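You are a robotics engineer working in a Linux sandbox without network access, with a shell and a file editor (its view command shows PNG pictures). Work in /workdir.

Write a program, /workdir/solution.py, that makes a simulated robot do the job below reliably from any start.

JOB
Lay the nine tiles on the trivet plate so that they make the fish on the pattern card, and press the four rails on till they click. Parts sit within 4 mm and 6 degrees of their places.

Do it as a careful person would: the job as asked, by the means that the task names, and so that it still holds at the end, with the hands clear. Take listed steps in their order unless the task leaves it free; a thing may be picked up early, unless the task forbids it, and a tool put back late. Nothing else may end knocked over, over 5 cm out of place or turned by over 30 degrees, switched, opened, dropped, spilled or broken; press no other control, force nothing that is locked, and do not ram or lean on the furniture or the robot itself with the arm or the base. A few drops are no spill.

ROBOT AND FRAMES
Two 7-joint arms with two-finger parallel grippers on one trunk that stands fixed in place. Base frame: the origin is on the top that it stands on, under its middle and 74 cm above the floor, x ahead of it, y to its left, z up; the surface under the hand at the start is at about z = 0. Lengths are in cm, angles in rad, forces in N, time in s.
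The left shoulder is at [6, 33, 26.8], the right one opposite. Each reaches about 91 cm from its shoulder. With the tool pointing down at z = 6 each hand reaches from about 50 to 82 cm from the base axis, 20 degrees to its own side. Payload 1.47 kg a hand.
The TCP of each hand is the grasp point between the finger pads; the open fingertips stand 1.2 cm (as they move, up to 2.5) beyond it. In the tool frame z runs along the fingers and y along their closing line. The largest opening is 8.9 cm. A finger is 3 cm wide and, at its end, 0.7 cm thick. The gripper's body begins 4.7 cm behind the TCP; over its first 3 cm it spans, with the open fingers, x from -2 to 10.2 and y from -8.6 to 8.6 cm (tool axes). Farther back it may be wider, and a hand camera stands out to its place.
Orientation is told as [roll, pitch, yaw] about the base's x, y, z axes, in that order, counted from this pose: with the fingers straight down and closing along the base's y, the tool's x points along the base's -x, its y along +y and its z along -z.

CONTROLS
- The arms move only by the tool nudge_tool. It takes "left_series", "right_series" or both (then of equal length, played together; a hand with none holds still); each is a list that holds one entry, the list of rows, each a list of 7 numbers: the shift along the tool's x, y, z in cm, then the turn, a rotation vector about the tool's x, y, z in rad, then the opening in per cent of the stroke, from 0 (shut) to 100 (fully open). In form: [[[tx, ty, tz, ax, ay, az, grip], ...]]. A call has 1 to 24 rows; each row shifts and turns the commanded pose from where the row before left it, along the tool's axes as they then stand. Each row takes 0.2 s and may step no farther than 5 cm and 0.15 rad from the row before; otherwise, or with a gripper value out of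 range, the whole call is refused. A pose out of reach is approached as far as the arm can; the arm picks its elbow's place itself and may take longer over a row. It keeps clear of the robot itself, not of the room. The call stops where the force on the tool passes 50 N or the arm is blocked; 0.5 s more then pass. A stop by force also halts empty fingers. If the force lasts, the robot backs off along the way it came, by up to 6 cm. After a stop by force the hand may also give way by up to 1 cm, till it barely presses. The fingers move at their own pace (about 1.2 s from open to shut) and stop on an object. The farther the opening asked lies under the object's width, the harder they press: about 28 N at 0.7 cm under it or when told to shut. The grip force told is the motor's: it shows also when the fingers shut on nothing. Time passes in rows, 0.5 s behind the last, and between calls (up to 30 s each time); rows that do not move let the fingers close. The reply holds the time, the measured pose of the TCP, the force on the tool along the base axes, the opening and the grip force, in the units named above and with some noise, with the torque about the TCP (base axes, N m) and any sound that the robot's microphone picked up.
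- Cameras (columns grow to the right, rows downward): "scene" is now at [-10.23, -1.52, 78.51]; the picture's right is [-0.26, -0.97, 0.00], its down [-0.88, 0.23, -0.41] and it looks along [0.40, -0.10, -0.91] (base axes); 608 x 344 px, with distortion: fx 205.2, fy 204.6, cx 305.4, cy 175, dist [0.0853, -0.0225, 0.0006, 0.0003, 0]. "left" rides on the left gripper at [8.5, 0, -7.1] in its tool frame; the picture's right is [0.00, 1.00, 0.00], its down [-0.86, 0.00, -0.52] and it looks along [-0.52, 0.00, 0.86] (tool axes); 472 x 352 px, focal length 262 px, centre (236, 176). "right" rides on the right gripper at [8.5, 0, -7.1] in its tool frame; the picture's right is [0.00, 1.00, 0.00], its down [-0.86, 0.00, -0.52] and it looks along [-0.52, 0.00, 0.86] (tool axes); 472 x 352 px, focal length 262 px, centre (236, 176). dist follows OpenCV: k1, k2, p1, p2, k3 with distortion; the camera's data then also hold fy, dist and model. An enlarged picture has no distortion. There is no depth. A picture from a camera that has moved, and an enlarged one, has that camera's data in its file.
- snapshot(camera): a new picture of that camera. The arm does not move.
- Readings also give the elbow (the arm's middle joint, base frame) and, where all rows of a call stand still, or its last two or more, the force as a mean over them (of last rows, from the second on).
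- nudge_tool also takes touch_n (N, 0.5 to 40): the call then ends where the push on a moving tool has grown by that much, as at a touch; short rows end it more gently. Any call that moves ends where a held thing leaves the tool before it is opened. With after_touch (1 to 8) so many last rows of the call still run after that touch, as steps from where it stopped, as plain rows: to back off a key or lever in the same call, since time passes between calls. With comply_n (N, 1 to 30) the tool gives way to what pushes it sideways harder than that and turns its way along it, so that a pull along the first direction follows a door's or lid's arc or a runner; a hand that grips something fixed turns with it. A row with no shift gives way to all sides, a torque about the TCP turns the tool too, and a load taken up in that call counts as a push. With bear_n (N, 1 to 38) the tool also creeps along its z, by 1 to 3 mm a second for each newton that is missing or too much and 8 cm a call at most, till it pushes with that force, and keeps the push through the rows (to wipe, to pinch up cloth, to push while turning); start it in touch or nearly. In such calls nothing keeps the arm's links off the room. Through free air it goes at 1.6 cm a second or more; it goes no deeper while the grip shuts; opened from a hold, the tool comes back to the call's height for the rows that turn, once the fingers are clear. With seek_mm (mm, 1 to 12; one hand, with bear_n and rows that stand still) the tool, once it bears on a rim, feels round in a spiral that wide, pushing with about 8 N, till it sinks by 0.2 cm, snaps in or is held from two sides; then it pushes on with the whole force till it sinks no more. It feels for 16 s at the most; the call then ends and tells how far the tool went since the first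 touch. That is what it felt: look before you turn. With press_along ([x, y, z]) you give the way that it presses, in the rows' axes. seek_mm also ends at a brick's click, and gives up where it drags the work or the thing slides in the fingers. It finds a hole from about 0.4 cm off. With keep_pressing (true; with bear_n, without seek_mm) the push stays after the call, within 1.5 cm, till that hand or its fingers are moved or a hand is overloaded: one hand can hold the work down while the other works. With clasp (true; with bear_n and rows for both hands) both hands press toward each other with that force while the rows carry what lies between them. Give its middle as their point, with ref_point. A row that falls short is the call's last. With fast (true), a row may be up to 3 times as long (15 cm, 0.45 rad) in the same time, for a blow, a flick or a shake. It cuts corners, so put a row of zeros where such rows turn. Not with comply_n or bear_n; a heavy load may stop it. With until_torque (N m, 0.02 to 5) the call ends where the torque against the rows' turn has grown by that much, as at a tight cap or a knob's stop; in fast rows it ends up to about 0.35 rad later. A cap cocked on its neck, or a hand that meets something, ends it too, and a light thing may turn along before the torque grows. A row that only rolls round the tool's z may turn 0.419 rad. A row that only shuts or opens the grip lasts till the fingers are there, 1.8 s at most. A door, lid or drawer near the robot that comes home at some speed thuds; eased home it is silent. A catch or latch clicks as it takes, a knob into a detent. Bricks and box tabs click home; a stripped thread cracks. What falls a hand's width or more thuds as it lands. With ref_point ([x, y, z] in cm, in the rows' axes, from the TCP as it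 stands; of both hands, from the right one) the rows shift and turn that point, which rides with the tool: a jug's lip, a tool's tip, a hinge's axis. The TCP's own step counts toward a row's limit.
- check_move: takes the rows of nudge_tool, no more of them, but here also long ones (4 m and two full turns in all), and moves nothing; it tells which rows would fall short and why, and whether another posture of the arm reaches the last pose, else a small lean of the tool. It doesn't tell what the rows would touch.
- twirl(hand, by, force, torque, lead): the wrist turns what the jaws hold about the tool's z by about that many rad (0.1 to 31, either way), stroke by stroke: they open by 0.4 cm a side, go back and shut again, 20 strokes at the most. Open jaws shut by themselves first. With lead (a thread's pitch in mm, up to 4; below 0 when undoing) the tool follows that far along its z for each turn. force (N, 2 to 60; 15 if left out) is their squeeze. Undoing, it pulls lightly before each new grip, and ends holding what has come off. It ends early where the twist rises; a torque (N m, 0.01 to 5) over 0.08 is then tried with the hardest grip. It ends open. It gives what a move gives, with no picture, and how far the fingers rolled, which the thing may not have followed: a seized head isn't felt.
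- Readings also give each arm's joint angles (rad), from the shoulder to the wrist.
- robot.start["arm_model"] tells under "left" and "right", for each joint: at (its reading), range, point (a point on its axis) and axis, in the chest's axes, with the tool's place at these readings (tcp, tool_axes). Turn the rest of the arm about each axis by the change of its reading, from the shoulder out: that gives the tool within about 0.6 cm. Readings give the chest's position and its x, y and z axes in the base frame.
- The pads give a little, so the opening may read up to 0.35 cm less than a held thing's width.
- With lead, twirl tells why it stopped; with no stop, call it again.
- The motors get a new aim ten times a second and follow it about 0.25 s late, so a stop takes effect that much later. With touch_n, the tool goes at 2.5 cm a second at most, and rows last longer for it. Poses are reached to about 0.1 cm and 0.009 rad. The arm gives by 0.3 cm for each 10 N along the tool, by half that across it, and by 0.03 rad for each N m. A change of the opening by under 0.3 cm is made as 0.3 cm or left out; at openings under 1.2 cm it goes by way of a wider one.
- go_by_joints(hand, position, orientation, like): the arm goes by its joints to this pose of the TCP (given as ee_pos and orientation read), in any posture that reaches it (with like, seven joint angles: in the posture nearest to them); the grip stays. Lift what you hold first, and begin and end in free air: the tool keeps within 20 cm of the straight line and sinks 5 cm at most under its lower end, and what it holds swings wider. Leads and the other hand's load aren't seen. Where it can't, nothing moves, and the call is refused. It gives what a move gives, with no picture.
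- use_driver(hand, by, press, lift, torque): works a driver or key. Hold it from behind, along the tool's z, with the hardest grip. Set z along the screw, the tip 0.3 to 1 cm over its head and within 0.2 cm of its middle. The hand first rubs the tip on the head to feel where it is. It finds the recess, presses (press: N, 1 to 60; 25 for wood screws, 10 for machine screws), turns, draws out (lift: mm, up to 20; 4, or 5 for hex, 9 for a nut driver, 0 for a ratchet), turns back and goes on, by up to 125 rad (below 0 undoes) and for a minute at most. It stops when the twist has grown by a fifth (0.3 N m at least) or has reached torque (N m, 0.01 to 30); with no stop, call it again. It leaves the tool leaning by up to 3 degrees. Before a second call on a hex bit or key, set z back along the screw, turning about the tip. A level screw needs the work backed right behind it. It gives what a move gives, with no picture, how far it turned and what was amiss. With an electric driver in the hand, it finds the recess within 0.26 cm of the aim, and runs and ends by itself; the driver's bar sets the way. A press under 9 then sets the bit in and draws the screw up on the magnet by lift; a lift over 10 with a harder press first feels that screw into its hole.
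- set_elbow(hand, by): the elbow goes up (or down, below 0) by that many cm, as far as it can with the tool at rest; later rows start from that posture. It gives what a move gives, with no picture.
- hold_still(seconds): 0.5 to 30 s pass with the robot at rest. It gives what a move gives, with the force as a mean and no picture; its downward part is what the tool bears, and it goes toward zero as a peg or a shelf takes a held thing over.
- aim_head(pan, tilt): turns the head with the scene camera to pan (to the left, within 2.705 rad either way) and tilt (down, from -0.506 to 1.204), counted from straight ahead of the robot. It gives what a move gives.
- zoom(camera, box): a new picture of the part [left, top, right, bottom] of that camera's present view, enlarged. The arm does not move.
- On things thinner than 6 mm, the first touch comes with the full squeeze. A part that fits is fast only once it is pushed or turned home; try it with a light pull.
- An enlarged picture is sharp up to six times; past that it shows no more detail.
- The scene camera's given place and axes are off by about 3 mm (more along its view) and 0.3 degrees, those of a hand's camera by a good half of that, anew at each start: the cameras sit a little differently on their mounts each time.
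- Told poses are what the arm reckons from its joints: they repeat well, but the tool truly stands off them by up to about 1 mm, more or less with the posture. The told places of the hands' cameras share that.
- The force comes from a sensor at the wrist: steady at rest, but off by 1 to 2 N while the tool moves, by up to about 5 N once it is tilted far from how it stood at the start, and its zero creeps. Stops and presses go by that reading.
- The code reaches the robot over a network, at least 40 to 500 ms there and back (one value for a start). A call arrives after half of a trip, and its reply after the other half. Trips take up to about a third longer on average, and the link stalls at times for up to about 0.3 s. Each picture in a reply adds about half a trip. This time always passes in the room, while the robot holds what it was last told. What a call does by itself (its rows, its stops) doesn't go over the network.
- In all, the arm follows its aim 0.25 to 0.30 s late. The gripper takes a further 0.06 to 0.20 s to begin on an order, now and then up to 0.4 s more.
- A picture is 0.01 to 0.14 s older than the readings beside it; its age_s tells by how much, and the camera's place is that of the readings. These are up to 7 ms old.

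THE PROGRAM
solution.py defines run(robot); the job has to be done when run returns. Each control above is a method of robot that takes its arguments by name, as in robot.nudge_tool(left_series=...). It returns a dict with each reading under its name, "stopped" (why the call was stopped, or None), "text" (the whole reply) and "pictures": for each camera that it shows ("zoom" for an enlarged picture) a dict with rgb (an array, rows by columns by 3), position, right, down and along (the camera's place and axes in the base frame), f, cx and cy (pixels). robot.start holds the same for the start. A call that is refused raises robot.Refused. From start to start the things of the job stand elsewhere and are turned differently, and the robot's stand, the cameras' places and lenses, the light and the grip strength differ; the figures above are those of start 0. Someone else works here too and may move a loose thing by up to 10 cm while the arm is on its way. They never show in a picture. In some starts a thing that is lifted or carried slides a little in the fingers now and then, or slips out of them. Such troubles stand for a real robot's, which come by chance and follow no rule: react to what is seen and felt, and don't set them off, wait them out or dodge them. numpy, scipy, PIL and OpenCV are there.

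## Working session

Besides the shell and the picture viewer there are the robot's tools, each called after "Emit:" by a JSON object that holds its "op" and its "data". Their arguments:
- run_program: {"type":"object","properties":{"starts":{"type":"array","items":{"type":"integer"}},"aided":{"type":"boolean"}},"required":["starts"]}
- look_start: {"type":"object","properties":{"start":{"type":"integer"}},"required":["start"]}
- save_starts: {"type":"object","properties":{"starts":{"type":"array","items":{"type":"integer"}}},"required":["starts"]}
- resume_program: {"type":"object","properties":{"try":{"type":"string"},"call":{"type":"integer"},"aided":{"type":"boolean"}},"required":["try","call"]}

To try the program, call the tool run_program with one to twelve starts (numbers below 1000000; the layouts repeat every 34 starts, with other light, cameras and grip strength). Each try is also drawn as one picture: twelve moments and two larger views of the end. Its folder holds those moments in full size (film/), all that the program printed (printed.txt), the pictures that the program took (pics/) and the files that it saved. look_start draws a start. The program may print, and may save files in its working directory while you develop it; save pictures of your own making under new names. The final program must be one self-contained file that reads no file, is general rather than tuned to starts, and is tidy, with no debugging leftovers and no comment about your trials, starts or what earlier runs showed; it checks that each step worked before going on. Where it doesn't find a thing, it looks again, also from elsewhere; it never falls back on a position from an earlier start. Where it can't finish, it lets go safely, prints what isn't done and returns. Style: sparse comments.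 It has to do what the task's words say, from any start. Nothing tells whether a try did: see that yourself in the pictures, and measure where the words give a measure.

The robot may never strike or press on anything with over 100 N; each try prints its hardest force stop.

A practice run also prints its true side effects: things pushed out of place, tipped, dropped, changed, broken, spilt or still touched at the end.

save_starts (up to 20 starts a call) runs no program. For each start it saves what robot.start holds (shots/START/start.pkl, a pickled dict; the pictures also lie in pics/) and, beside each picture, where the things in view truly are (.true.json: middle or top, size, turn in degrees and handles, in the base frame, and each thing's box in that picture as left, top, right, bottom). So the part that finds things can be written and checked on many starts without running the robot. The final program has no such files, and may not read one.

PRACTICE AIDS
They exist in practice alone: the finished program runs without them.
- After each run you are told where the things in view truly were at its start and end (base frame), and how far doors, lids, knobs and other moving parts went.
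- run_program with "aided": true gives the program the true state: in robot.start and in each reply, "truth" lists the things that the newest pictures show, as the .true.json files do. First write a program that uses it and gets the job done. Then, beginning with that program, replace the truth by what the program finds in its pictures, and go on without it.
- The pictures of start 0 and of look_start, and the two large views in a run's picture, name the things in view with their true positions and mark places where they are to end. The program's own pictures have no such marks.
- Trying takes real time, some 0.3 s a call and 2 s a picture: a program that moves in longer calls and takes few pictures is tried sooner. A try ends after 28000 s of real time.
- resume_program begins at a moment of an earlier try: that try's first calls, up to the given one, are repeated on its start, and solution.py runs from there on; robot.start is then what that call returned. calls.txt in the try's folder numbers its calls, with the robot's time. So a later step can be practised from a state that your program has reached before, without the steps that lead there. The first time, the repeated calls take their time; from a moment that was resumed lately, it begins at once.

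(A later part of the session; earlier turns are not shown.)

```bash
cd /workdir && sed -n 1830,2220p solution.py
```

```text
        self.trail += [(p + 1.5 * UP, R), *zip(*tool_for(plan.grip, way, tops))]
        stopped = self.rig.glide(hand, self.trail[1:])
        self.check_hold()
        if stopped or np.linalg.norm(self.rig.pose(hand)[0] - self.trail[-1][0]) > 1.0:
            raise Setback(f"{part.name} could not be carried: {stopped}")

    def let_go(self):
        part, hand, _ = self.held
        self.rig.set_opening(hand, max(part.width, self.rig.opening(hand)) + 0.6)
        self.held = None
        p, R = self.rig.pose(hand)
        self.rig.glide(hand, [(p - 1.5 * R[:, 2], R), (p - 1.5 * R[:, 2] + 3.5 * UP, R)])

    def tipping_pose(self, pose):
        """The tool's pose that leans a rail on edge past its tipping point, and where the rail then comes to lie."""
        part, hand, grip = self.held
        # A rail gets on edge by rolling off the plate, so the face that was on top looks away from the plate.
        away = np.sign(part.axes[:2, 1] @ (part.centre[:2] - self.bench.plate[:2])) or 1
        for side in (away, -away) if part.face_down else (-away, away):
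            edge = np.array([0, side * THICKNESS / 2, -RAIL_WIDTH])
            axes = turn3(pose[2]) @ Rotation.from_rotvec([-side * 0.68, 0, 0]).as_matrix()
            p, R = placed(pose, edge * [1, 1, 0] + UP) + axes @ (grip.offset - edge), axes @ grip.axes
            q, reached = self.rig.room.arms[hand].inverse(self.rig.room.joints[hand][None], p, R, 20)
            if reached[0] and self.bench.planner.margins(hand, q, part.width)[0] > 0.3:
                part.face_down = (side == away) != part.face_down
                return (p, R), compose(pose, (0, side * (THICKNESS + RAIL_WIDTH) / 2, 0))
        raise Setback("there is no room to lay a rail flat")

    def put_down(self, pose):
        part, hand, grip = self.held
        tool = tool_for(grip, pose, THICKNESS + 1.5)
        if part.on_edge:
            tool, pose = self.tipping_pose(pose)
        self.rig.glide(hand, [tool])
        self.rig.feel(hand, -1.9 * UP)
        self.check_hold()
        self.let_go()
        part.on_edge = False
        part.lay(pose, THICKNESS)

    def recover(self):
        """Empties the hand after a setback: what it still holds goes back the way it came."""
        if self.held is None:
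            return
        rig, (part, hand, grip) = self.rig, self.held
        if self.holds() and len(self.trail) > 1:
            p, R = rig.pose(hand)
            k = np.argmin([np.linalg.norm(at - p) + 5 * np.linalg.norm(axes - R) for at, axes in self.trail[1:]]) + 1
            rig.glide(hand, [(np.r_[p[:2], self.trail[k][0][2]], R), *self.trail[k:0:-1]])
        kept = self.holds()
        self.brought = None if kept else self.brought
        if kept or rig.opening(hand) > part.width - 0.5:
            rig.feel(hand, (tip_length(part.width) + 0.1 - rig.pose(hand)[0][2]) * UP)
        else:
            rig.shift(hand, 1.5 * UP)
        p, R = rig.pose(hand)
        self.let_go()
        if not kept or np.linalg.norm(p - self.trail[0][0]) > 1:
            self.bench.forget(part, p - R @ grip.axes.T @ grip.offset)
            self.bench.charted = not self.bench.laid()

    def sight_held(self):
        """Measures the plate and the part in the fingers in one picture. Gives the grip as it truly is."""
        bench, (part, hand, grip) = self.bench, self.held
        view = self.rig.look(hand)
        p, R = view.tool
        axes = R @ grip.axes.T
        centre = p - axes @ grip.offset
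        whole = view.open.copy()
        view.hide(box_corners(centre, axes, np.r_[-part.half - 0.3, -THICKNESS], np.r_[part.half + 0.3, 0.1]))
        bench.sight_plate(view, False)
        view.open = whole
        fit = bench.fit(view, part, centre, axes, ANYHOW, 0.75)
        if fit is None and part.rail is None:
            fit = bench.finder.search(view, part.tile, centre[:2], 3)
        if fit is None or fit[1][2, 2] < np.cos(0.2):
            raise Setback(f"{part.name} does not sit well in the fingers")
        if fit[1][2, 2] > np.cos(0.06):
            level = turn3(flat_pose(*fit[:2])[2])
            if part.rail is not None and abs(fit[0][2] - centre[2]) < 0.45:
                fit = bench.fit(view, part, view.on_level(view.project(fit[0]), centre[2]), level, LEVEL) or fit
            else:
                fit = bench.fit(view, part, fit[0], level, RAISED, 0.75) or fit
        centre, axes = fit[:2]
        seen = Grip(axes.T @ (p - centre), axes.T @ R)
        self.held = part, hand, seen
        return seen

    def lower(self, pose):
        """Lowers the held part over a pose on the plate till it touches. Gives how far it then stands above its seat."""
        rig, (_, hand, grip) = self.rig, self.held
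        above = tool_for(grip, compose(self.bench.plate, pose), LAID_TOP + THICKNESS + 0.35)
        rig.glide(hand, [(np.r_[above[0][:2], max(rig.pose(hand)[0][2] - 0.3, above[0][2])], above[1]), above], 1.0)
        rig.settle(hand, *above)
        self.check_hold()
        rig.feel(hand, -(THICKNESS + 0.8) * UP)
        return self.held_height()

    def held_height(self):
        self.check_hold()
        _, hand, grip = self.held
        p, R = self.rig.pose(hand)
        return (p - R @ grip.axes.T @ grip.offset)[2] - LAID_TOP

    def lay_tile(self, part):
        """Lowers a tile a little outside its cell and slides it up to its neighbours."""
        rig, bench = self.rig, self.bench
        cell = self.fetch(part)
        if cell is None:
            return
        grip, hand = self.sight_held(), self.held[1]
        bench.charted = False
        outside = cell + np.r_[0.42 * CELLS[part.tile], 0]
        height = self.lower(outside)
        if height > THICKNESS - 0.2:
            raise Setback(f"{part.name} came down on something")
        way = [tool_for(grip, compose(bench.plate, pose), LAID_TOP + height + 0.13) for pose in (outside, cell)]
        rig.glide(hand, way, 0.15)
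        rig.settle(hand, *way[1])
        self.let_go()
        part.lay(compose(bench.plate, cell), LAID_TOP)
        part.seat = cell

    def touch(self, part):
        """Sets the shut fingertips on a laid part. Gives the hand."""
        spot = part.centre
        hand = self.bench.reach([(spot + 6 * UP, tool_axes(part.pose[2] + turn)) for turn in part.turns], 0.7, 0.0, drop=3.8)
        if hand is None:
            raise Setback(f"{part.name} is out of reach")
        self.rig.glide(hand, [(spot + (tip_length(0) + 1.5) * UP, self.rig.pose(hand)[1])])
        self.rig.feel(hand, -2.0 * UP)
        return hand

    def push_tile(self, part, outward, deeper):
        """Pushes a laid tile back into its cell from one side, with the narrow sides of the fingers."""
        rig, bench = self.rig, self.bench
        across = outward[::-1]
        middle = (part.seat[:2] @ outward + TILE_SIDE / 2 + FINGER_HALF) * outward
        middle += relative(bench.plate, part.pose)[:2] @ across * across
        start = bench.excess(part, outward) + 0.35

        def pose(out, side):
            return compose(bench.plate, np.r_[middle + out * outward + side * across, np.arctan2(*outward[::-1])])

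        def room(side, opening):
            tips = [fingertips(np.r_[at[:2], PLATE_TOP + 0.5], tool_axes(at[2]), opening, 0) for at in (pose(start, side), pose(0.5, side))]
            return min(bench.distance(np.vstack(tips), part).min(), 0.4) + 0.03 * (opening - abs(side))

        side, opening = max(itertools.product(np.linspace(-0.6, 0.6, 13), (2.8, 2.0, 1.3)), key=lambda way: room(*way))
        level, over = PLATE_TOP + 0.5 + tip_length(opening), pose(start, side)
        hovers = [(np.r_[over[:2], level + 4.5], tool_axes(over[2] + turn)) for turn in (0, np.pi)]
        hand = room(side, opening) > 0.2 and bench.reach(hovers, 0.7, opening, drop=4.5)
        if not hand:
            raise Setback(f"there is no room to push {part.name}")
        bench.charted = False
        bench.sight_plate(rig.look(hand), False)
        R = rig.pose(hand)[1]
        begin, end = (np.r_[pose(out, side)[:2], level] for out in (start, -deeper))
        rig.glide(hand, [(begin + 1.2 * UP, R)])
        rig.settle(hand, begin + 1.2 * UP, R)
        if not rig.feel(hand, -1.2 * UP):
            rig.glide(hand, [(end, R)], 0.1, touch_n=6)
        rig.glide(hand, [(np.r_[begin[:2], rig.pose(hand)[0][2]], R), (begin + 3 * UP, R)], 0.6)

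    def set_rail(self, part):
        """Lowers a rail onto its pins, a hair outside so that it misses what lies there already."""
        rig, bench = self.rig, self.bench
        seat = self.fetch(part)
        if seat is None:
            return
        hand, outward = self.held[1], seat[:2] / PIN_LINE
        bias = np.clip(bench.beside(seat)[0][0], (0.06, 0.1)[part.rail], 0.1)
        bench.charted = False
        self.brought = part.rail, seat, part.face_down
        if part.face_down:
            return self.turn_over(part, seat)
        for out, along in ((0, 0), (0.07, 0), (-0.07, 0), (0.13, 0), (0.03, 0.1), (0.03, -0.1)):
            self.sight_held()
            rig.heard_click = False
            height = self.lower(seat + np.r_[(bias + out) * outward + along * unit(seat[2]), 0])
            if ON_PINS < height < THICKNESS - 0.07:
                rig.nudge(hand, [[0, 0, 0, 0, 0, 0, rig.grip[hand]]] * 8, bear_n=8, comply_n=1.5)
                height = self.held_height()
            if height < ON_PINS:
                self.let_go()
                part.lay(compose(bench.plate, seat), LAID_TOP)
                part.seat = seat
                return
            rig.shift(hand, (CARRY_GAP - PLATE_TOP - height) * UP, 1.0)
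        raise Setback(f"{part.name} does not go onto its pins")

    def tip_height(self, hand):
        """How far the shut fingertips stand above a seated top."""
        return self.rig.pose(hand)[0][2] - tip_length(0) - LAID_TOP

    def rock_rail(self, hand, outward):
        """Rocks a rail that is caught at one end with the fingertips on its top, till it drops on both pins."""
        rig, middle = self.rig, self.rig.pose(hand)[0]
        for out in (0.15, -0.15, 0.3, -0.3, 0.45, -0.45):
            if self.tip_height(hand) < DROPPED:
                return
            p, R = rig.pose(hand)
            rig.bear(hand, 6, rig.rows(hand, [(np.r_[middle[:2] + out * outward, p[2]], R)], 0.05))
            rig.bear(hand, 6)

    def press_rail(self, part):
        """Presses a rail till it snaps home. One that goes right down without a click lies face down."""
        rig, bench = self.rig, self.bench
        hand = self.touch(part)
        bench.charted = False
        self.rock_rail(hand, turn2(bench.plate[2]) @ part.seat[:2] / PIN_LINE)
        if abs(self.tip_height(hand)) > DROPPED:
            part.seat = None
            bench.forget(part, part.centre)
            raise Setback(f"{part.name} does not sit on its pins")
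        for force in (8, 16, 24, 30, 36):
            stopped = rig.nudge(hand, [[0] * 7] * 5, bear_n=force, comply_n=4)
            if rig.heard_click and force >= 24:
                break
        rig.bear(hand, 8)
        part.clicked, rig.heard_click = rig.heard_click, False
        part.face_down = not part.clicked and not stopped
        self.brought = (part.rail, part.seat, True) if part.face_down else None
        rig.shift(hand, 2.5 * UP, 1.0)

    def pry_rail(self, part):
        """Wipes a short rail up and off its pins with a corner of the shut fingers; a long one would jam on the way."""
        rig, bench = self.rig, self.bench
        outward = np.r_[turn2(bench.plate[2]) @ part.seat[:2] / PIN_LINE, 0]
        corner = np.r_[bench.plate[:2], PLATE_TOP - 0.1] + (PLATE_HALF + 0.5) * outward
        upright = tool_axes(np.arctan2(outward[1], outward[0]) + np.array([0, np.pi]))
        leaning = Rotation.from_rotvec(0.2 * np.cross(UP, outward)).as_matrix() @ upright

        def tool(R, rise):
            return corner + rise * UP - R @ (-FINGER_HALF * np.sign(R[:, 0] @ outward), 0, tip_length(0)), R

        hand = bench.reach([tool(R, 4.5) for R in leaning], 0.7, 0.0, drop=4.5)
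        if hand is None:
            raise Setback(f"there is no room to take {part.name} off again")
        R = rig.pose(hand)[1]
        bench.charted = False
        rig.glide(hand, [tool(R, 1.6)])
        if not rig.feel(hand, -1.6 * UP):
            force = 6 + np.clip(rig.state[hand + "_contact_force"] @ outward, -3, 3)
            rig.bear(hand, force, 5 * [[0] * 7], -outward)
            rig.bear(hand, force, rig.rows(hand, [(rig.pose(hand)[0] + 2.2 * UP, R)], 0.15), -outward)
        rig.shift(hand, 0.5 * outward)
        rig.shift(hand, 3 * UP)

    def turn_over(self, part, seat):
        """Lets the held rail roll off the pins of a seat, onto its other face or half way there."""
        self.sight_held()
        self.lower(seat * [1.06, 1.06, 1])
        self.let_go()
        self.bench.forget(part, compose(self.bench.plate, 1.4 * seat))

    def centre_tile(self, part):
        """Draws a framed tile to the middle of its place, with the fingertips on its top."""
        rig, way = self.rig, np.r_[-self.bench.stray(part), 0]
        self.bench.charted = False
        hand = self.touch(part)
        rig.bear(hand, 7)
        goal = rig.pose(hand)[0] + way
        for _ in range(4):
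            p, R = rig.pose(hand)
            left = (goal - p) * [1, 1, 0]
            if left @ way < 0.15 * way @ way or rig.bear(hand, 7, rig.rows(hand, [(p + left, R)], 0.05)):
                break
        rig.shift(hand, 2.5 * UP, 1.0)

    def sweep(self, seat):
        """Wipes a rail that leans on the pins or the rim of the plate out onto the table, with the shut fingertips."""
        rig, bench = self.rig, self.bench
        outward = np.r_[turn2(bench.plate[2]) @ seat[:2] / PIN_LINE, 0]
        line = placed(compose(bench.plate, seat), at_height(np.linspace((-10, 0), (10, 0), 9), 1))
        lengths = np.arange(5, 12 if seat[1] > 0 else 8, 0.5)
        length = max((d for d in lengths if bench.room.fixed_distance(line + d * outward).min() > 0.5), default=4.5)
        spot = Part(np.r_[bench.plate[:2], LAID_TOP + 0.3] + PITCH * outward, turn3(bench.plate[2]))
        plan = bench.planner.drag(spot, length * outward[:2])
        if not plan:
            raise Setback("there is no room to clear the pins")
        hand, (p, R) = plan.hand, spot.tool(plan.grip)
        bench.use(hand)
        rig.set_opening(hand, 0)
        rig.travel(hand, plan.hover)
        bench.charted = False
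        rig.glide(hand, [(p + 3 * UP, R)])
        if not rig.feel(hand, -3 * UP) and not rig.shift(hand, 4.4 * outward, 0.3, touch_n=6):
            rig.bear(hand, 4, rig.rows(hand, [(p + length * outward, R)], 0.35))
        rig.shift(hand, 4 * UP, 1.0)

    def sweeps(self):
        """Steps that clear an empty seat where a rail keeps getting lost."""
        bench = self.bench
        surveys = self.tries["survey", len(bench.laid())]
        if surveys and bench.leads and sum(part.rail is not None for part in bench.parts) < 4:
            for number, (_, seat) in enumerate(SEATS):
                if bench.rail_on(seat) is None and np.linalg.norm(compose(bench.plate, 1.2 * seat)[:2] - bench.leads[-1]) < 5.5:
                    yield ("sweep", number, surveys // 3), 1, self.sweep, (seat,)

    def pushes(self, seat, limit):
        """Steps that push back the tiles which stand too far into the room of the next part."""
        for excess, tile, outward in self.bench.beside(seat):
            what = "push", tile.tile, *outward
            if excess > limit:
                yield what, 6, self.push_tile, (tile, outward, min(0.02 + 0.05 * self.tries[what], 0.15))

    def steps(self):
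        """What is to be done, the most pressing first, as (what, how often it may be tried, step, arguments)."""
        bench = self.bench
        if bench.finder is None:
            yield "card", 3, bench.read_card, ()
            return
        if bench.plate_known:
            yield from self.sweeps()
        if bench.missing():
            yield ("survey", len(bench.laid())), 12, bench.survey, ()
        if not bench.plate_known:
            return
        if not bench.charted:
            yield ("chart", len(bench.laid())), 40, bench.chart, ()
        for part in sorted(filter(bench.over_plate, bench.loose()), key=lambda part: -part.centre[2]):
            yield ("clear", part.name, len(bench.laid())), 10, self.fetch, (part,)
        for index in TILE_ORDER:
            part = bench.tile(index)
            if part is not None and part.seat is None:
                yield from self.pushes(cell_of(part), 0.24)
                yield ("lay", index), 16, self.lay_tile, (part,)
        for number, (kind, seat) in enumerate(SEATS) if sum(part.rail is None for part in bench.laid()) == 9 else ():
            part = bench.rail_on(seat)
            spare = [rail for rail in bench.loose() if rail.rail == kind]
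            if part is not None and part.face_down and kind == 0:
                yield ("pry", number), 12, self.pry_rail, (part,)
            elif part is not None and not part.face_down and not part.clicked:
                yield ("press", number), 6, self.press_rail, (part,)
            elif part is None and spare:
                goal = compose(bench.plate, seat)[:2]
                part = min(spare, key=lambda rail: np.linalg.norm(rail.centre[:2] - goal))
                yield from self.pushes(seat, 0.11 if self.tries["set", number] < 3 else 0.04)
                yield ("set", number), 16, self.set_rail, (part,)
        if sum(part.clicked for part in bench.laid()) == 4:
            strays = {part: np.linalg.norm(bench.stray(part)) for part in bench.laid() if part.rail is None}
            for part in sorted(strays, key=strays.get, reverse=True):
                if strays[part] > STRAY_LIMIT:
                    yield ("centre", part.tile), 3, self.centre_tile, (part,)

    def work(self):
        while True:
            chosen = next((step for step in self.steps() if self.tries[step[0]] < step[1]), None)
            if chosen is None:
                return
            what, _, step, arguments = chosen
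            self.tries[what] += 1
            try:
                step(*arguments)
            except (Setback, ValueError, cv2.error) as setback:
                print(f"Setback: {setback}.")
                self.recover()

    def undone(self):
        bench = self.bench
        left = []
        for index in range(9):
            part = bench.tile(index)
            if part is None or part.seat is None:
                left.append(f"tile {index + 1} is not laid")
            elif np.linalg.norm(bench.stray(part)) > 0.4 or abs(relative(bench.plate, part.pose)[2]) > 0.1:
                left.append(f"tile {index + 1} lies off its place")
        rails = sum(part.clicked for part in bench.laid())
        return left + ([f"{4 - rails} of the rails are not pressed on"] if rails < 4 else [])

    def withdraw(self):
        if self.held:
            self.let_go()
        if self.bench.room.card is not None:
            self.bench.use(None)

    def run(self):
        for stage in (self.work, self.withdraw):
            try:
                stage()
            except Setback as setback:
                print(f"Stopped: {setback}.")
        left = self.undone()
        print(f"Not done: {'; '.join(left)}." if left else "The fish is laid and the four rails are pressed on.")


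def run(robot):
    Job(robot).run()
```

```bash
cd /workdir && cp solution.py tmp/final_c.py && cp -r src tmp/src_e && cat dev/measure.py
```

```text
import sys,numpy as np
C=np.array([(x,y) for y in (1,0,-1) for x in (-1,0,1)],float)
def R(a): return np.array([[np.cos(a),-np.sin(a)],[np.sin(a),np.cos(a)]])
for l in open(sys.argv[1]):
    s,*v=l.split(); v=np.array(v,float).reshape(-1,3)
    a=np.radians(v[0,2]); c=v[0,:2]-R(a)@[0,1.8]
    loc=(v[1:,:2]-c)@R(a)
    t=np.linalg.norm(loc[:9]-5.1*C,axis=1).max()*10; t5=np.linalg.norm(loc[:9]-5.0*C,axis=1).max()*10
    turn=np.abs((v[1:10,2]-v[0,2]+180)%360-180).max()
    r=[np.linalg.norm(np.abs(p)-([0,8.75] if k%2==0 else [8.75,0]))*10 for k,p in enumerate(loc[9:])]
    print(s,'tiles max %.1f mm (pitch 5.0: %.1f), %d deg; rails max %.1f mm'%(t,t5,turn,max(r)))
```

Emit:
{"op": "run_program", "data": {"starts": [123,124,125,126,127,128,129,130,131,132,133,134]}}

```text
start 123: the program ran to its end; ended at 815 s after 441 calls; force stops 0; side effects: none; picture: runs/055_start123/film.png
truly, at the start (base frame, cm): trivet plate middle [36.5, -20.2, 1.0], turned -98.0 degrees; sgraffito tile middle [14.2, -3.9, 0.6], turned 101.0 degrees; sgraffito tile middle [16.3, -16.1, 0.6], turned 166.0 degrees; sgraffito tile middle [28.7, -53.5, 0.6], turned 147.0 degrees; sgraffito tile middle [32.6, 17.0, 0.6], turned 85.0 degrees; sgraffito tile middle [16.9, -24.7, 0.6], turned 23.0 degrees; sgraffito tile middle [28.0, -37.6, 0.6], turned -120.0 degrees; sgraffito tile middle [30.1, 3.8, 0.6], turned -124.0 degrees; sgraffito tile middle [15.0, 14.1, 0.6], turned 176.0 degrees; long rail middle [40.0, 20.6, 0.6], turned -96.0 degrees; short rail middle [47.2, 8.3, 0.6], turned -10.0 degrees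; long rail middle [40.6, -44.7, 0.6], turned -95.0 degrees; short rail middle [46.6, -49.0, 0.6], turned 3.0 degrees; pattern card middle [65.0, -23.8, 13.3], turned -89.0 degrees
truly, at the end (base frame, cm): trivet plate middle [36.5, -20.2, 1.0], turned -98.0 degrees; sgraffito tile middle [40.6, -15.6, 1.5], turned -98.0 degrees; sgraffito tile middle [39.8, -20.7, 1.5], turned -97.0 degrees; sgraffito tile middle [39.1, -25.7, 1.5], turned -98.0 degrees; sgraffito tile middle [35.3, -15.0, 1.5], turned -98.0 degrees; sgraffito tile middle [34.9, -20.0, 1.5], turned -98.0 degrees; sgraffito tile middle [34.2, -25.0, 1.5], turned -98.0 degrees; sgraffito tile middle [30.3, -14.3, 1.5], turned -98.0 degrees; sgraffito tile middle [29.9, -19.3, 1.5], turned -98.0 degrees; sgraffito tile middle [29.2, -24.3, 1.5], turned -98.0 degrees; long rail middle [26.1, -18.8, 1.5], turned -98.0 degrees; short rail middle [35.9, -11.3, 1.5], turned -98.0 degrees; long rail middle [43.4, -21.1, 1.5], turned -98.0 degrees; short rail middle [33.6, -28.6, 1.5], turned 82.0 degrees
The fish is laid and the four rails are pressed on.

start 124: the program ran to its end; ended at 597 s after 366 calls; force stops 0; side effects: none; picture: runs/055_start124/film.png
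truly, at the start (base frame, cm): trivet plate middle [39.2, 13.8, 1.0], turned -130.0 degrees; sgraffito tile middle [32.5, -19.7, 0.6], turned -135.0 degrees; sgraffito tile middle [44.6, 31.5, 0.6], turned 139.0 degrees; sgraffito tile middle [55.8, 42.0, 0.6], turned -162.0 degrees; sgraffito tile middle [19.3, -0.8, 0.6], turned -54.0 degrees; sgraffito tile middle [57.5, 61.5, 0.6], turned 128.0 degrees; sgraffito tile middle [25.3, 29.8, 0.6], turned 3.0 degrees; sgraffito tile middle [9.7, 20.1, 0.6], turned 79.0 degrees; sgraffito tile middle [31.6, 50.2, 0.6], turned -30.0 degrees; sgraffito tile middle [64.0, 51.7, 0.6], turned 65.0 degrees; long rail middle [60.2, 34.3, 0.6], turned 41.0 degrees; short rail middle [64.3, 25.7, 0.6], turned -76.0 degrees; long rail middle [23.7, -7.3, 0.6], turned -135.0 degrees; short rail middle [23.4, -16.5, 0.6], turned -46.0 degrees; pattern card middle [60.0, -3.4, 13.3], turned -135.0 degrees
truly, at the end (base frame, cm): trivet plate middle [39.2, 13.8, 1.0], turned -130.0 degrees; sgraffito tile middle [44.9, 15.7, 1.5], turned -129.0 degrees; sgraffito tile middle [41.7, 11.7, 1.5], turned -130.0 degrees; sgraffito tile middle [38.5, 7.8, 1.5], turned -130.0 degrees; sgraffito tile middle [41.0, 18.8, 1.5], turned -129.0 degrees; sgraffito tile middle [37.8, 14.9, 1.5], turned -130.0 degrees; sgraffito tile middle [34.7, 11.1, 1.5], turned -129.0 degrees; sgraffito tile middle [37.2, 22.1, 1.5], turned -129.0 degrees; sgraffito tile middle [34.0, 18.2, 1.5], turned -129.0 degrees; sgraffito tile middle [30.8, 14.3, 1.5], turned -130.0 degrees; long rail middle [31.1, 20.5, 1.5], turned 50.0 degrees; short rail middle [43.4, 21.7, 1.5], turned -129.0 degrees; long rail middle [44.6, 9.4, 1.5], turned -130.0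 degrees; short rail middle [32.3, 8.2, 1.5], turned -129.0 degrees
The fish is laid and the four rails are pressed on.

start 125: the program ran to its end; ended at 743 s after 427 calls; force stops 0; side effects: none; picture: runs/055_start125/film.png
truly, at the start (base frame, cm): trivet plate middle [36.2, -13.9, 1.0], turned -89.0 degrees; sgraffito tile middle [31.1, -31.0, 0.6], turned -161.0 degrees; sgraffito tile middle [32.0, 7.4, 0.6], turned 49.0 degrees; sgraffito tile middle [31.5, 31.1, 0.6], turned -3.0 degrees; sgraffito tile middle [10.6, -19.0, 0.6], turned 39.0 degrees; sgraffito tile middle [14.4, -4.3, 0.6], turned 83.0 degrees; sgraffito tile middle [43.3, -31.4, 0.6], turned -76.0 degrees; sgraffito tile middle [31.2, -42.1, 0.6], turned 138.0 degrees; sgraffito tile middle [17.9, 15.4, 0.6], turned 50.0 degrees; sgraffito tile middle [22.1, 0.9, 0.6], turned -171.0 degrees; long rail middle [41.3, 9.4, 0.6], turned -89.0 degrees; short rail middle [46.2, 14.2, 0.6], turned 4.0 degrees; long rail middle [18.5, -41.7, 0.6], turned -82.0 degrees; short rail middle [60.7, -41.0, 0.6], turned -61.0 degrees; pattern card middle [65.3, -9.8, 13.3], turned -90.0 degrees
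truly, at the end (base frame, cm): trivet plate middle [36.2, -13.9, 1.0], turned -89.0 degrees; sgraffito tile middle [39.3, -8.8, 1.5], turned -89.0 degrees; sgraffito tile middle [39.4, -13.8, 1.5], turned -89.0 degrees; sgraffito tile middle [39.5, -18.8, 1.5], turned -89.0 degrees; sgraffito tile middle [34.3, -9.0, 1.5], turned -89.0 degrees; sgraffito tile middle [34.4, -14.0, 1.5], turned -89.0 degrees; sgraffito tile middle [34.5, -19.1, 1.5], turned -89.0 degrees; sgraffito tile middle [29.3, -9.1, 1.5], turned -89.0 degrees; sgraffito tile middle [29.4, -14.1, 1.5], turned -89.0 degrees; sgraffito tile middle [29.5, -19.1, 1.5], turned -89.0 degrees; long rail middle [43.2, -13.8, 1.5], turned -89.0 degrees; short rail middle [34.3, -5.2, 1.5], turned 91.0 degrees; long rail middle [25.7, -14.2, 1.5], turned -89.0 degrees; short rail middle [34.6, -22.7, 1.5], turned 91.0 degrees
Setback: tile 1 is not in the fingers.
Setback: tile 3 is not in the fingers.
Setback: a long rail is not in the fingers.
The fish is laid and the four rails are pressed on.

start 126: the program ran to its end; ended at 673 s after 369 calls; force stops 0; side effects: none; picture: runs/055_start126/film.png
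truly, at the start (base frame, cm): trivet plate middle [42.5, -13.3, 1.0], turned 175.0 degrees; sgraffito tile middle [26.8, -34.2, 0.6], turned 5.0 degrees; sgraffito tile middle [23.4, -5.1, 0.6], turned -18.0 degrees; sgraffito tile middle [39.1, 31.2, 0.6], turned 104.0 degrees; sgraffito tile middle [25.7, -48.7, 0.6], turned -7.0 degrees; sgraffito tile middle [14.9, -11.0, 0.6], turned 88.0 degrees; sgraffito tile middle [34.3, 5.4, 0.6], turned 50.0 degrees; sgraffito tile middle [26.1, -20.3, 0.6], turned 179.0 degrees; sgraffito tile middle [27.9, 16.1, 0.6], turned 18.0 degrees; sgraffito tile middle [18.7, 15.3, 0.6], turned 105.0 degrees; long rail middle [43.6, 12.1, 0.6], turned -80.0 degrees; short rail middle [56.3, 18.0, 0.6], turned -81.0 degrees; long rail middle [39.3, -45.0, 0.6], turned -66.0 degrees; short rail middle [55.6, -38.4, 0.6], turned 155.0 degrees; pattern card middle [64.5, -7.9, 13.3], turned -90.0 degrees
truly, at the end (base frame, cm): trivet plate middle [42.5, -13.3, 1.0], turned 175.0 degrees; sgraffito tile middle [47.1, -17.0, 1.5], turned 174.0 degrees; sgraffito tile middle [42.1, -16.4, 1.5], turned 175.0 degrees; sgraffito tile middle [37.1, -16.0, 1.5], turned 175.0 degrees; sgraffito tile middle [47.6, -12.0, 1.5], turned 175.0 degrees; sgraffito tile middle [42.6, -11.5, 1.5], turned 175.0 degrees; sgraffito tile middle [37.6, -11.0, 1.5], turned 175.0 degrees; sgraffito tile middle [48.1, -7.0, 1.5], turned 175.0 degrees; sgraffito tile middle [43.1, -6.5, 1.5], turned 175.0 degrees; sgraffito tile middle [38.1, -6.0, 1.5], turned 175.0 degrees; long rail middle [43.5, -2.8, 1.5], turned -6.0 degrees; short rail middle [33.9, -10.7, 1.5], turned -5.0 degrees; long rail middle [41.8, -20.2, 1.5], turned -5.0 degrees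; short rail middle [51.4, -12.3, 1.5], turned 175.0 degrees
Setback: a short rail is not where it was seen.
The fish is laid and the four rails are pressed on.

start 127: the program ran to its end; ended at 622 s after 381 calls; force stops 0; side effects: none; picture: runs/055_start127/film.png
truly, at the start (base frame, cm): trivet plate middle [33.9, -12.8, 1.0], turned -89.0 degrees; sgraffito tile middle [0.3, -22.0, 0.6], turned 175.0 degrees; sgraffito tile middle [2.9, 19.1, 0.6], turned 34.0 degrees; sgraffito tile middle [20.5, 6.0, 0.6], turned -178.0 degrees; sgraffito tile middle [29.6, 3.3, 0.6], turned -156.0 degrees; sgraffito tile middle [29.1, -36.1, 0.6], turned -135.0 degrees; sgraffito tile middle [26.8, -27.4, 0.6], turned -85.0 degrees; sgraffito tile middle [49.7, 19.5, 0.6], turned 40.0 degrees; sgraffito tile middle [27.2, 21.2, 0.6], turned -134.0 degrees; long rail middle [38.1, 8.7, 0.6], turned -91.0 degrees; short rail middle [42.5, 9.0, 0.6], turned 0.0 degrees; long rail middle [36.7, -40.8, 0.6], turned -90.0 degrees; short rail middle [51.6, -44.2, 0.6], turned 53.0 degrees; pattern card middle [58.1, -11.3, 13.3], turned -91.0 degrees
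truly, at the end (base frame, cm): trivet plate middle [33.9, -12.8, 1.0], turned -89.0 degrees; sgraffito tile middle [37.1, -7.7, 1.5], turned -90.0 degrees; sgraffito tile middle [37.2, -12.7, 1.5], turned -90.0 degrees; sgraffito tile middle [37.3, -17.7, 1.5], turned -89.0 degrees; sgraffito tile middle [32.1, -7.8, 1.5], turned -90.0 degrees; sgraffito tile middle [32.2, -12.8, 1.5], turned -90.0 degrees; sgraffito tile middle [32.3, -17.8, 1.5], turned -89.0 degrees; sgraffito tile middle [27.0, -7.8, 1.5], turned -90.0 degrees; sgraffito tile middle [27.2, -12.8, 1.5], turned -90.0 degrees; sgraffito tile middle [27.3, -17.9, 1.5], turned -89.0 degrees; long rail middle [40.8, -12.7, 1.5], turned -89.0 degrees; short rail middle [32.0, -4.0, 1.5], turned 91.0 degrees; long rail middle [23.3, -12.9, 1.5], turned -89.0 degrees; short rail middle [32.2, -21.5, 1.5], turned -90.0 degrees
The fish is laid and the four rails are pressed on.

start 128: the program ran to its end; ended at 809 s after 463 calls; force stops 0; side effects: none; picture: runs/055_start128/film.png
truly, at the start (base frame, cm): trivet plate middle [34.0, -15.7, 1.0], turned -85.0 degrees; sgraffito tile middle [36.7, 7.7, 0.6], turned -113.0 degrees; sgraffito tile middle [17.2, 11.7, 0.6], turned -91.0 degrees; sgraffito tile middle [34.1, -49.8, 0.6], turned -129.0 degrees; sgraffito tile middle [16.8, -20.1, 0.6], turned 168.0 degrees; sgraffito tile middle [46.8, -36.0, 0.6], turned 55.0 degrees; sgraffito tile middle [8.5, -12.8, 0.6], turned -40.0 degrees; sgraffito tile middle [32.4, 17.4, 0.6], turned 46.0 degrees; long rail middle [42.8, 15.3, 0.6], turned -92.0 degrees; short rail middle [58.8, 15.5, 0.6], turned 5.0 degrees; long rail middle [45.7, -55.1, 0.6], turned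 66.0 degrees; short rail middle [31.2, -37.0, 0.6], turned 43.0 degrees; pattern card middle [66.2, -15.6, 13.3], turned -91.0 degrees
truly, at the end (base frame, cm): trivet plate middle [34.0, -15.7, 1.0], turned -85.0 degrees; sgraffito tile middle [36.7, -10.4, 1.5], turned -84.0 degrees; sgraffito tile middle [37.2, -15.4, 1.5], turned -85.0 degrees; sgraffito tile middle [37.7, -20.4, 1.5], turned -85.0 degrees; sgraffito tile middle [31.7, -10.9, 1.5], turned -84.0 degrees; sgraffito tile middle [32.2, -15.9, 1.5], turned -84.0 degrees; sgraffito tile middle [32.7, -20.9, 1.5], turned -85.0 degrees; sgraffito tile middle [26.7, -11.3, 1.5], turned -85.0 degrees; sgraffito tile middle [27.2, -16.3, 1.5], turned -84.0 degrees; sgraffito tile middle [27.7, -21.3, 1.5], turned -85.0 degrees; long rail middle [40.9, -15.1, 1.5], turned -85.0 degrees; short rail middle [33.0, -24.6, 1.5], turned -85.0 degrees; long rail middle [23.5, -16.7, 1.5], turned -85.0 degrees; short rail middle [31.4, -7.2, 1.5], turned 95.0 degrees
The fish is laid and the four rails are pressed on.

start 129: the program ran to its end; ended at 913 s after 526 calls; force stops 0; side effects: none; picture: runs/055_start129/film.png
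truly, at the start (base frame, cm): trivet plate middle [30.9, -16.1, 1.0], turned -110.0 degrees; sgraffito tile middle [23.2, -44.1, 0.6], turned -81.0 degrees; sgraffito tile middle [27.2, 3.2, 0.6], turned -75.0 degrees; sgraffito tile middle [48.0, 13.4, 0.6], turned -69.0 degrees; sgraffito tile middle [27.3, -52.3, 0.6], turned -35.0 degrees; sgraffito tile middle [15.5, 1.9, 0.6], turned 84.0 degrees; sgraffito tile middle [8.6, -6.4, 0.6], turned 163.0 degrees; sgraffito tile middle [5.8, -45.3, 0.6], turned -80.0 degrees; sgraffito tile middle [29.8, 12.8, 0.6], turned 106.0 degrees; sgraffito tile middle [12.7, 12.2, 0.6], turned 63.0 degrees; long rail middle [24.2, 23.5, 0.6], turned -2.0 degrees; short rail middle [40.0, 3.2, 0.6], turned -71.0 degrees; long rail middle [35.3, -41.7, 0.6], turned -95.0 degrees; short rail middle [43.0, -44.1, 0.6], turned 0.0 degrees; pattern card middle [60.5, -14.4, 13.3], turned -88.0 degrees
truly, at the end (base frame, cm): trivet plate middle [30.9, -16.1, 1.0], turned -110.0 degrees; sgraffito tile middle [35.6, -12.4, 1.5], turned -110.0 degrees; sgraffito tile middle [33.9, -17.1, 1.5], turned -110.0 degrees; sgraffito tile middle [32.2, -21.8, 1.5], turned -110.0 degrees; sgraffito tile middle [30.9, -10.8, 1.5], turned -110.0 degrees; sgraffito tile middle [29.2, -15.5, 1.5], turned -110.0 degrees; sgraffito tile middle [27.5, -20.2, 1.5], turned -110.0 degrees; sgraffito tile middle [26.2, -9.1, 1.5], turned -110.0 degrees; sgraffito tile middle [24.5, -13.8, 1.5], turned -110.0 degrees; sgraffito tile middle [22.8, -18.5, 1.5], turned -110.0 degrees; long rail middle [21.0, -12.5, 1.5], turned 70.0 degrees; short rail middle [32.2, -7.3, 1.5], turned -110.0 degrees; long rail middle [37.4, -18.5, 1.5], turned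 -110.0 degrees; short rail middle [26.2, -23.7, 1.5], turned -110.0 degrees
The fish is laid and the four rails are pressed on.

start 130: the program ran to its end; ended at 706 s after 416 calls; force stops 0; side effects: none; picture: runs/055_start130/film.png
truly, at the start (base frame, cm): trivet plate middle [31.7, -15.5, 1.0], turned -90.0 degrees; sgraffito tile middle [18.8, -38.5, 0.6], turned -112.0 degrees; sgraffito tile middle [26.6, 6.0, 0.6], turned -55.0 degrees; sgraffito tile middle [27.4, 16.5, 0.6], turned -94.0 degrees; sgraffito tile middle [29.1, -40.5, 0.6], turned -61.0 degrees; sgraffito tile middle [12.7, -11.9, 0.6], turned 3.0 degrees; sgraffito tile middle [27.1, -30.0, 0.6], turned -179.0 degrees; sgraffito tile middle [16.1, 5.8, 0.6], turned 151.0 degrees; sgraffito tile middle [41.4, 5.2, 0.6], turned 108.0 degrees; long rail middle [52.1, 13.5, 0.6], turned 4.0 degrees; short rail middle [37.8, 30.5, 0.6], turned 134.0 degrees; long rail middle [35.9, -40.7, 0.6], turned -87.0 degrees; short rail middle [48.4, -48.7, 0.6], turned 155.0 degrees; pattern card middle [57.2, -15.3, 13.3], turned -93.0 degrees
truly, at the end (base frame, cm): trivet plate middle [31.7, -15.5, 1.0], turned -90.0 degrees; sgraffito tile middle [34.9, -10.5, 1.5], turned -90.0 degrees; sgraffito tile middle [34.9, -15.5, 1.5], turned -90.0 degrees; sgraffito tile middle [34.9, -20.5, 1.5], turned -90.0 degrees; sgraffito tile middle [29.9, -10.5, 1.5], turned -90.0 degrees; sgraffito tile middle [29.9, -15.5, 1.5], turned -90.0 degrees; sgraffito tile middle [29.9, -20.5, 1.5], turned -90.0 degrees; sgraffito tile middle [24.9, -10.5, 1.5], turned -90.0 degrees; sgraffito tile middle [24.9, -15.5, 1.5], turned -90.0 degrees; sgraffito tile middle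 [24.9, -20.5, 1.5], turned -90.0 degrees; long rail middle [21.1, -15.5, 1.5], turned 90.0 degrees; short rail middle [29.9, -6.8, 1.5], turned 90.0 degrees; long rail middle [38.6, -15.5, 1.5], turned -90.0 degrees; short rail middle [29.8, -24.3, 1.5], turned -90.0 degrees
Setback: a long rail is not where it was seen.
The fish is laid and the four rails are pressed on.

start 131: the program ran to its end; ended at 796 s after 434 calls; force stops 0; side effects: none; picture: runs/055_start131/film.png
truly, at the start (base frame, cm): trivet plate middle [39.7, -15.3, 1.0], turned 5.0 degrees; sgraffito tile middle [53.9, 2.1, 0.6], turned 80.0 degrees; sgraffito tile middle [39.5, 5.8, 0.6], turned -70.0 degrees; sgraffito tile middle [35.6, -52.0, 0.6], turned -68.0 degrees; sgraffito tile middle [12.7, -14.0, 0.6], turned 143.0 degrees; sgraffito tile middle [12.6, -23.7, 0.6], turned -95.0 degrees; sgraffito tile middle [26.9, -37.9, 0.6], turned 82.0 degrees; sgraffito tile middle [36.2, 15.1, 0.6], turned 113.0 degrees; sgraffito tile middle [13.0, 20.3, 0.6], turned -133.0 degrees; long rail middle [21.5, 4.2, 0.6], turned 16.0 degrees; short rail middle [51.7, 16.2, 0.6], turned -26.0 degrees; long rail middle [42.6, -52.7, 0.6], turned -93.0 degrees; short rail middle [48.5, -38.2, 0.6], turned 4.0 degrees; pattern card middle [62.6, -26.7, 13.3], turned -89.0 degrees
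truly, at the end (base frame, cm): trivet plate middle [39.7, -15.3, 1.0], turned 5.0 degrees; sgraffito tile middle [34.5, -12.4, 1.5], turned 4.0 degrees; sgraffito tile middle [39.5, -12.1, 1.5], turned 5.0 degrees; sgraffito tile middle [44.5, -11.6, 1.5], turned 5.0 degrees; sgraffito tile middle [34.9, -17.4, 1.5], turned 4.0 degrees; sgraffito tile middle [39.9, -17.1, 1.5], turned 5.0 degrees; sgraffito tile middle [44.9, -16.5, 1.5], turned 5.0 degrees; sgraffito tile middle [35.2, -22.5, 1.5], turned 4.0 degrees; sgraffito tile middle [40.3, -22.0, 1.5], turned 5.0 degrees; sgraffito tile middle [45.3, -21.5, 1.5], turned 5.0 degrees; long rail middle [39.1, -8.3, 1.5], turned 5.0 degrees; short rail middle [48.6, -16.3, 1.5], turned 5.0 degrees; long rail middle [40.6, -25.8, 1.5], turned 5.0 degrees; short rail middle [31.1, -17.8, 1.5], turned 5.0 degrees
Setback: the fingers did not get down round a long rail.
Setback: a long rail is not where it was seen.
The fish is laid and the four rails are pressed on.

start 132: the program ran to its end; ended at 1159 s after 577 calls; force stops 0; side effects: none; picture: runs/055_start132/film.png
truly, at the start (base frame, cm): trivet plate middle [32.0, -21.3, 1.0], turned -171.0 degrees; sgraffito tile middle [25.2, -53.8, 0.6], turned -30.0 degrees; sgraffito tile middle [41.2, -3.6, 0.6], turned -105.0 degrees; sgraffito tile middle [10.1, -15.1, 0.6], turned -2.0 degrees; sgraffito tile middle [41.4, -41.2, 0.6], turned 149.0 degrees; sgraffito tile middle [30.0, 23.8, 0.6], turned 61.0 degrees; sgraffito tile middle [30.2, -40.9, 0.6], turned 101.0 degrees; sgraffito tile middle [15.8, -24.4, 0.6], turned -84.0 degrees; sgraffito tile middle [51.3, 7.2, 0.6], turned 70.0 degrees; sgraffito tile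 middle [27.4, 8.0, 0.6], turned 150.0 degrees; long rail middle [43.0, 20.6, 0.6], turned -132.0 degrees; short rail middle [16.0, 0.5, 0.6], turned -180.0 degrees; short rail middle [43.9, -54.8, 0.6], turned 33.0 degrees; pattern card middle [64.6, -20.5, 13.3], turned -93.0 degrees
truly, at the end (base frame, cm): trivet plate middle [32.0, -21.3, 1.0], turned -171.0 degrees; sgraffito tile middle [37.6, -23.8, 1.5], turned -172.0 degrees; sgraffito tile middle [32.6, -24.6, 1.5], turned -172.0 degrees; sgraffito tile middle [27.6, -25.3, 1.5], turned -172.0 degrees; sgraffito tile middle [36.8, -18.9, 1.5], turned -172.0 degrees; sgraffito tile middle [31.7, -19.6, 1.5], turned -171.0 degrees; sgraffito tile middle [26.7, -20.3, 1.5], turned -172.0 degrees; sgraffito tile middle [36.0, -13.9, 1.5], turned -172.0 degrees; sgraffito tile middle [31.0, -14.7, 1.5], turned -171.0 degrees; sgraffito tile middle [26.0, -15.4, 1.5], turned -172.0 degrees; long rail middle [30.3, -10.9, 1.5], turned -171.0 degrees; short rail middle [40.3, -18.1, 1.5], turned -171.0 degrees; long rail middle [33.1, -28.1, 1.5], turned 9.0 degrees; short rail middle [23.1, -20.9, 1.5], turned -171.0 degrees
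Setback: tile 4 is not in the fingers.
Setback: a short rail is not in the fingers.
Setback: a short rail is not in the fingers.
Setback: a short rail is not where it was seen.
The fish is laid and the four rails are pressed on.

start 133: the program ran to its end; ended at 806 s after 389 calls; force stops 0; side effects: none; picture: runs/055_start133/film.png
truly, at the start (base frame, cm): trivet plate middle [35.5, -21.7, 1.0], turned -88.0 degrees; sgraffito tile middle [46.6, -39.6, 0.6], turned 97.0 degrees; sgraffito tile middle [12.4, -16.7, 0.6], turned 173.0 degrees; sgraffito tile middle [20.5, 0.3, 0.6], turned -172.0 degrees; sgraffito tile middle [34.3, -54.7, 0.6], turned -8.0 degrees; sgraffito tile middle [17.4, -28.8, 0.6], turned -63.0 degrees; sgraffito tile middle [48.1, -49.1, 0.6], turned -61.0 degrees; sgraffito tile middle [26.9, -39.9, 0.6], turned -175.0 degrees; sgraffito tile middle [26.8, 22.6, 0.6], turned 174.0 degrees; sgraffito tile middle [14.7, 9.4, 0.6], turned -162.0 degrees; long rail middle [39.8, 8.2, 0.6], turned -54.0 degrees; short rail middle [29.5, 9.8, 0.6], turned -173.0 degrees; short rail middle [51.3, -25.6, 0.6], turned -173.0 degrees; pattern card middle [64.8, -22.3, 13.3], turned -91.0 degrees
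truly, at the end (base frame, cm): trivet plate middle [35.5, -21.7, 1.0], turned -88.0 degrees; sgraffito tile middle [38.5, -16.6, 1.5], turned -87.0 degrees; sgraffito tile middle [38.8, -21.6, 1.5], turned -87.0 degrees; sgraffito tile middle [39.0, -26.7, 1.5], turned -87.0 degrees; sgraffito tile middle [33.5, -16.9, 1.5], turned -87.0 degrees; sgraffito tile middle [33.8, -21.9, 1.5], turned -87.0 degrees; sgraffito tile middle [34.0, -26.9, 1.5], turned -87.0 degrees; sgraffito tile middle [28.5, -17.0, 1.5], turned -87.0 degrees; sgraffito tile middle [28.7, -22.1, 1.5], turned -87.0 degrees; sgraffito tile middle [29.0, -27.1, 1.5], turned -87.0 degrees; long rail middle [42.4, -21.4, 1.5], turned -88.0 degrees; short rail middle [34.1, -30.6, 1.5], turned -88.0 degrees; long rail middle [25.0, -22.2, 1.5], turned -87.0 degrees; short rail middle [33.3, -13.1, 1.5], turned -87.0 degrees
Setback: a short rail is not where it was seen.
The fish is laid and the four rails are pressed on.

start 134: the program ran to its end; ended at 937 s after 517 calls; force stops 0; side effects: none; picture: runs/055_start134/film.png
truly, at the start (base frame, cm): trivet plate middle [23.7, -26.0, 1.0], turned 88.0 degrees; sgraffito tile middle [31.2, 0.3, 0.6], turned 13.0 degrees; sgraffito tile middle [21.4, 18.8, 0.6], turned 98.0 degrees; sgraffito tile middle [41.5, -30.9, 0.6], turned -171.0 degrees; sgraffito tile middle [27.3, -10.4, 0.6], turned 156.0 degrees; sgraffito tile middle [16.6, 4.9, 0.6], turned -153.0 degrees; sgraffito tile middle [47.1, 18.1, 0.6], turned -150.0 degrees; long rail middle [37.2, 1.9, 0.6], turned -92.0 degrees; short rail middle [51.2, 5.3, 0.6], turned 133.0 degrees; long rail middle [38.8, -53.4, 0.6], turned 69.0 degrees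; short rail middle [51.9, -53.9, 0.6], turned 126.0 degrees; pattern card middle [64.0, -24.6, 13.3], turned -85.0 degrees
truly, at the end (base frame, cm): trivet plate middle [23.8, -26.0, 1.0], turned 88.0 degrees; sgraffito tile middle [20.3, -30.9, 1.5], turned 88.0 degrees; sgraffito tile middle [20.5, -25.9, 1.5], turned 89.0 degrees; sgraffito tile middle [20.7, -20.9, 1.5], turned 88.0 degrees; sgraffito tile middle [25.3, -31.1, 1.5], turned 88.0 degrees; sgraffito tile middle [25.5, -26.0, 1.5], turned 88.0 degrees; sgraffito tile middle [25.7, -21.0, 1.5], turned 88.0 degrees; sgraffito tile middle [30.3, -31.3, 1.5], turned 88.0 degrees; sgraffito tile middle [30.5, -26.2, 1.5], turned 88.0 degrees; sgraffito tile middle [30.7, -21.2, 1.5], turned 88.0 degrees; long rail middle [16.8, -25.8, 1.5], turned -92.0 degrees; short rail middle [25.8, -17.3, 1.5], turned 88.0 degrees; long rail middle [34.3, -26.3, 1.5], turned 88.0 degrees; short rail middle [25.3, -34.8, 1.5], turned 88.0 degrees
Setback: the fingers did not get down round tile 1.
Setback: there is no room to push tile 1.
Setback: there is no room to push tile 1.
Setback: there is no room to push tile 1.
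Setback: there is no room to push tile 1.
Setback: there is no room to push tile 1.
Setback: there is no room to push tile 1.
The fish is laid and the four rails are pressed on.
```

```bash
cd /workdir && ls runs/055_start123 && cat > tmp/m055.txt <<'E'
123 36.5 -20.2 -98 40.6 -15.6 -98 39.8 -20.7 -97 39.1 -25.7 -98 35.3 -15.0 -98 34.9 -20.0 -98 34.2 -25.0 -98 30.3 -14.3 -98 29.9 -19.3 -98 29.2 -24.3 -98 26.1 -18.8 -98 35.9 -11.3 -98 43.4 -21.1 -98 33.6 -28.6 82
124 39.2 13.8 -130 44.9 15.7 -129 41.7 11.7 -130 38.5 7.8 -130 41.0 18.8 -129 37.8 14.9 -130 34.7 11.1 -129 37.2 22.1 -129 34.0 18.2 -129 30.8 14.3 -130 31.1 20.5 50 43.4 21.7 -129 44.6 9.4 -130 32.3 8.2 -129
125 36.2 -13.9 -89 39.3 -8.8 -89 39.4 -13.8 -89 39.5 -18.8 -89 34.3 -9.0 -89 34.4 -14.0 -89 34.5 -19.1 -89 29.3 -9.1 -89 29.4 -14.1 -89 29.5 -19.1 -89 43.2 -13.8 -89 34.3 -5.2 91 25.7 -14.2 -89 34.6 -22.7 91
126 42.5 -13.3 175 47.1 -17.0 174 42.1 -16.4 175 37.1 -16.0 175 47.6 -12.0 175 42.6 -11.5 175 37.6 -11.0 175 48.1 -7.0 175 43.1 -6.5 175 38.1 -6.0 175 43.5 -2.8 -6 33.9 -10.7 -5 41.8 -20.2 -5 51.4 -12.3 175
127 33.9 -12.8 -89 37.1 -7.7 -90 37.2 -12.7 -90 37.3 -17.7 -89 32.1 -7.8 -90 32.2 -12.8 -90 32.3 -17.8 -89 27.0 -7.8 -90 27.2 -12.8 -90 27.3 -17.9 -89 40.8 -12.7 -89 32.0 -4.0 91 23.3 -12.9 -89 32.2 -21.5 -90
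128 34.0 -15.7 -85 36.7 -10.4 -84 37.2 -15.4 -85 37.7 -20.4 -85 31.7 -10.9 -84 32.2 -15.9 -84 32.7 -20.9 -85 26.7 -11.3 -85 27.2 -16.3 -84 27.7 -21.3 -85 40.9 -15.1 -85 33.0 -24.6 -85 23.5 -16.7 -85 31.4 -7.2 95
129 30.9 -16.1 -110 35.6 -12.4 -110 33.9 -17.1 -110 32.2 -21.8 -110 30.9 -10.8 -110 29.2 -15.5 -110 27.5 -20.2 -110 26.2 -9.1 -110 24.5 -13.8 -110 22.8 -18.5 -110 21.0 -12.5 70 32.2 -7.3 -110 37.4 -18.5 -110 26.2 -23.7 -110
130 31.7 -15.5 -90 34.9 -10.5 -90 34.9 -15.5 -90 34.9 -20.5 -90 29.9 -10.5 -90 29.9 -15.5 -90 29.9 -20.5 -90 24.9 -10.5 -90 24.9 -15.5 -90 24.9 -20.5 -90 21.1 -15.5 90 29.9 -6.8 90 38.6 -15.5 -90 29.8 -24.3 -90
131 39.7 -15.3 5 34.5 -12.4 4 39.5 -12.1 5 44.5 -11.6 5 34.9 -17.4 4 39.9 -17.1 5 44.9 -16.5 5 35.2 -22.5 4 40.3 -22.0 5 45.3 -21.5 5 39.1 -8.3 5 48.6 -16.3 5 40.6 -25.8 5 31.1 -17.8 5
132 32.0 -21.3 -171 37.6 -23.8 -172 32.6 -24.6 -172 27.6 -25.3 -172 36.8 -18.9 -172 31.7 -19.6 -171 26.7 -20.3 -172 36.0 -13.9 -172 31.0 -14.7 -171 26.0 -15.4 -172 30.3 -10.9 -171 40.3 -18.1 -171 33.1 -28.1 9 23.1 -20.9 -171
133 35.5 -21.7 -88 38.5 -16.6 -87 38.8 -21.6 -87 39.0 -26.7 -87 33.5 -16.9 -87 33.8 -21.9 -87 34.0 -26.9 -87 28.5 -17.0 -87 28.7 -22.1 -87 29.0 -27.1 -87 42.4 -21.4 -88 34.1 -30.6 -88 25.0 -22.2 -87 33.3 -13.1 -87
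134 23.8 -26.0 88 20.3 -30.9 88 20.5 -25.9 89 20.7 -20.9 88 25.3 -31.1 88 25.5 -26.0 88 25.7 -21.0 88 30.3 -31.3 88 30.5 -26.2 88 30.7 -21.2 88 16.8 -25.8 -92 25.8 -17.3 88 34.3 -26.3 88 25.3 -34.8 88
E
python dev/measure.py tmp/m055.txt
```

```text
calls.txt
film
film.png
pics
printed.txt
solution.py
123 tiles max 2.4 mm (pitch 5.0: 2.5), 1 deg; rails max 1.0 mm
124 tiles max 1.7 mm (pitch 5.0: 1.3), 1 deg; rails max 1.2 mm
125 tiles max 2.0 mm (pitch 5.0: 1.7), 0 deg; rails max 1.3 mm
126 tiles max 2.2 mm (pitch 5.0: 1.5), 1 deg; rails max 1.0 mm
127 tiles max 2.4 mm (pitch 5.0: 1.5), 1 deg; rails max 1.0 mm
128 tiles max 1.6 mm (pitch 5.0: 0.9), 1 deg; rails max 0.8 mm
129 tiles max 2.3 mm (pitch 5.0: 1.0), 0 deg; rails max 0.4 mm
130 tiles max 1.4 mm (pitch 5.0: 0.0), 0 deg; rails max 1.1 mm
131 tiles max 2.4 mm (pitch 5.0: 1.7), 1 deg; rails max 0.8 mm
132 tiles max 2.3 mm (pitch 5.0: 2.1), 1 deg; rails max 0.8 mm
133 tiles max 2.4 mm (pitch 5.0: 2.1), 1 deg; rails max 1.4 mm
134 tiles max 2.2 mm (pitch 5.0: 1.4), 1 deg; rails max 1.1 mm
```

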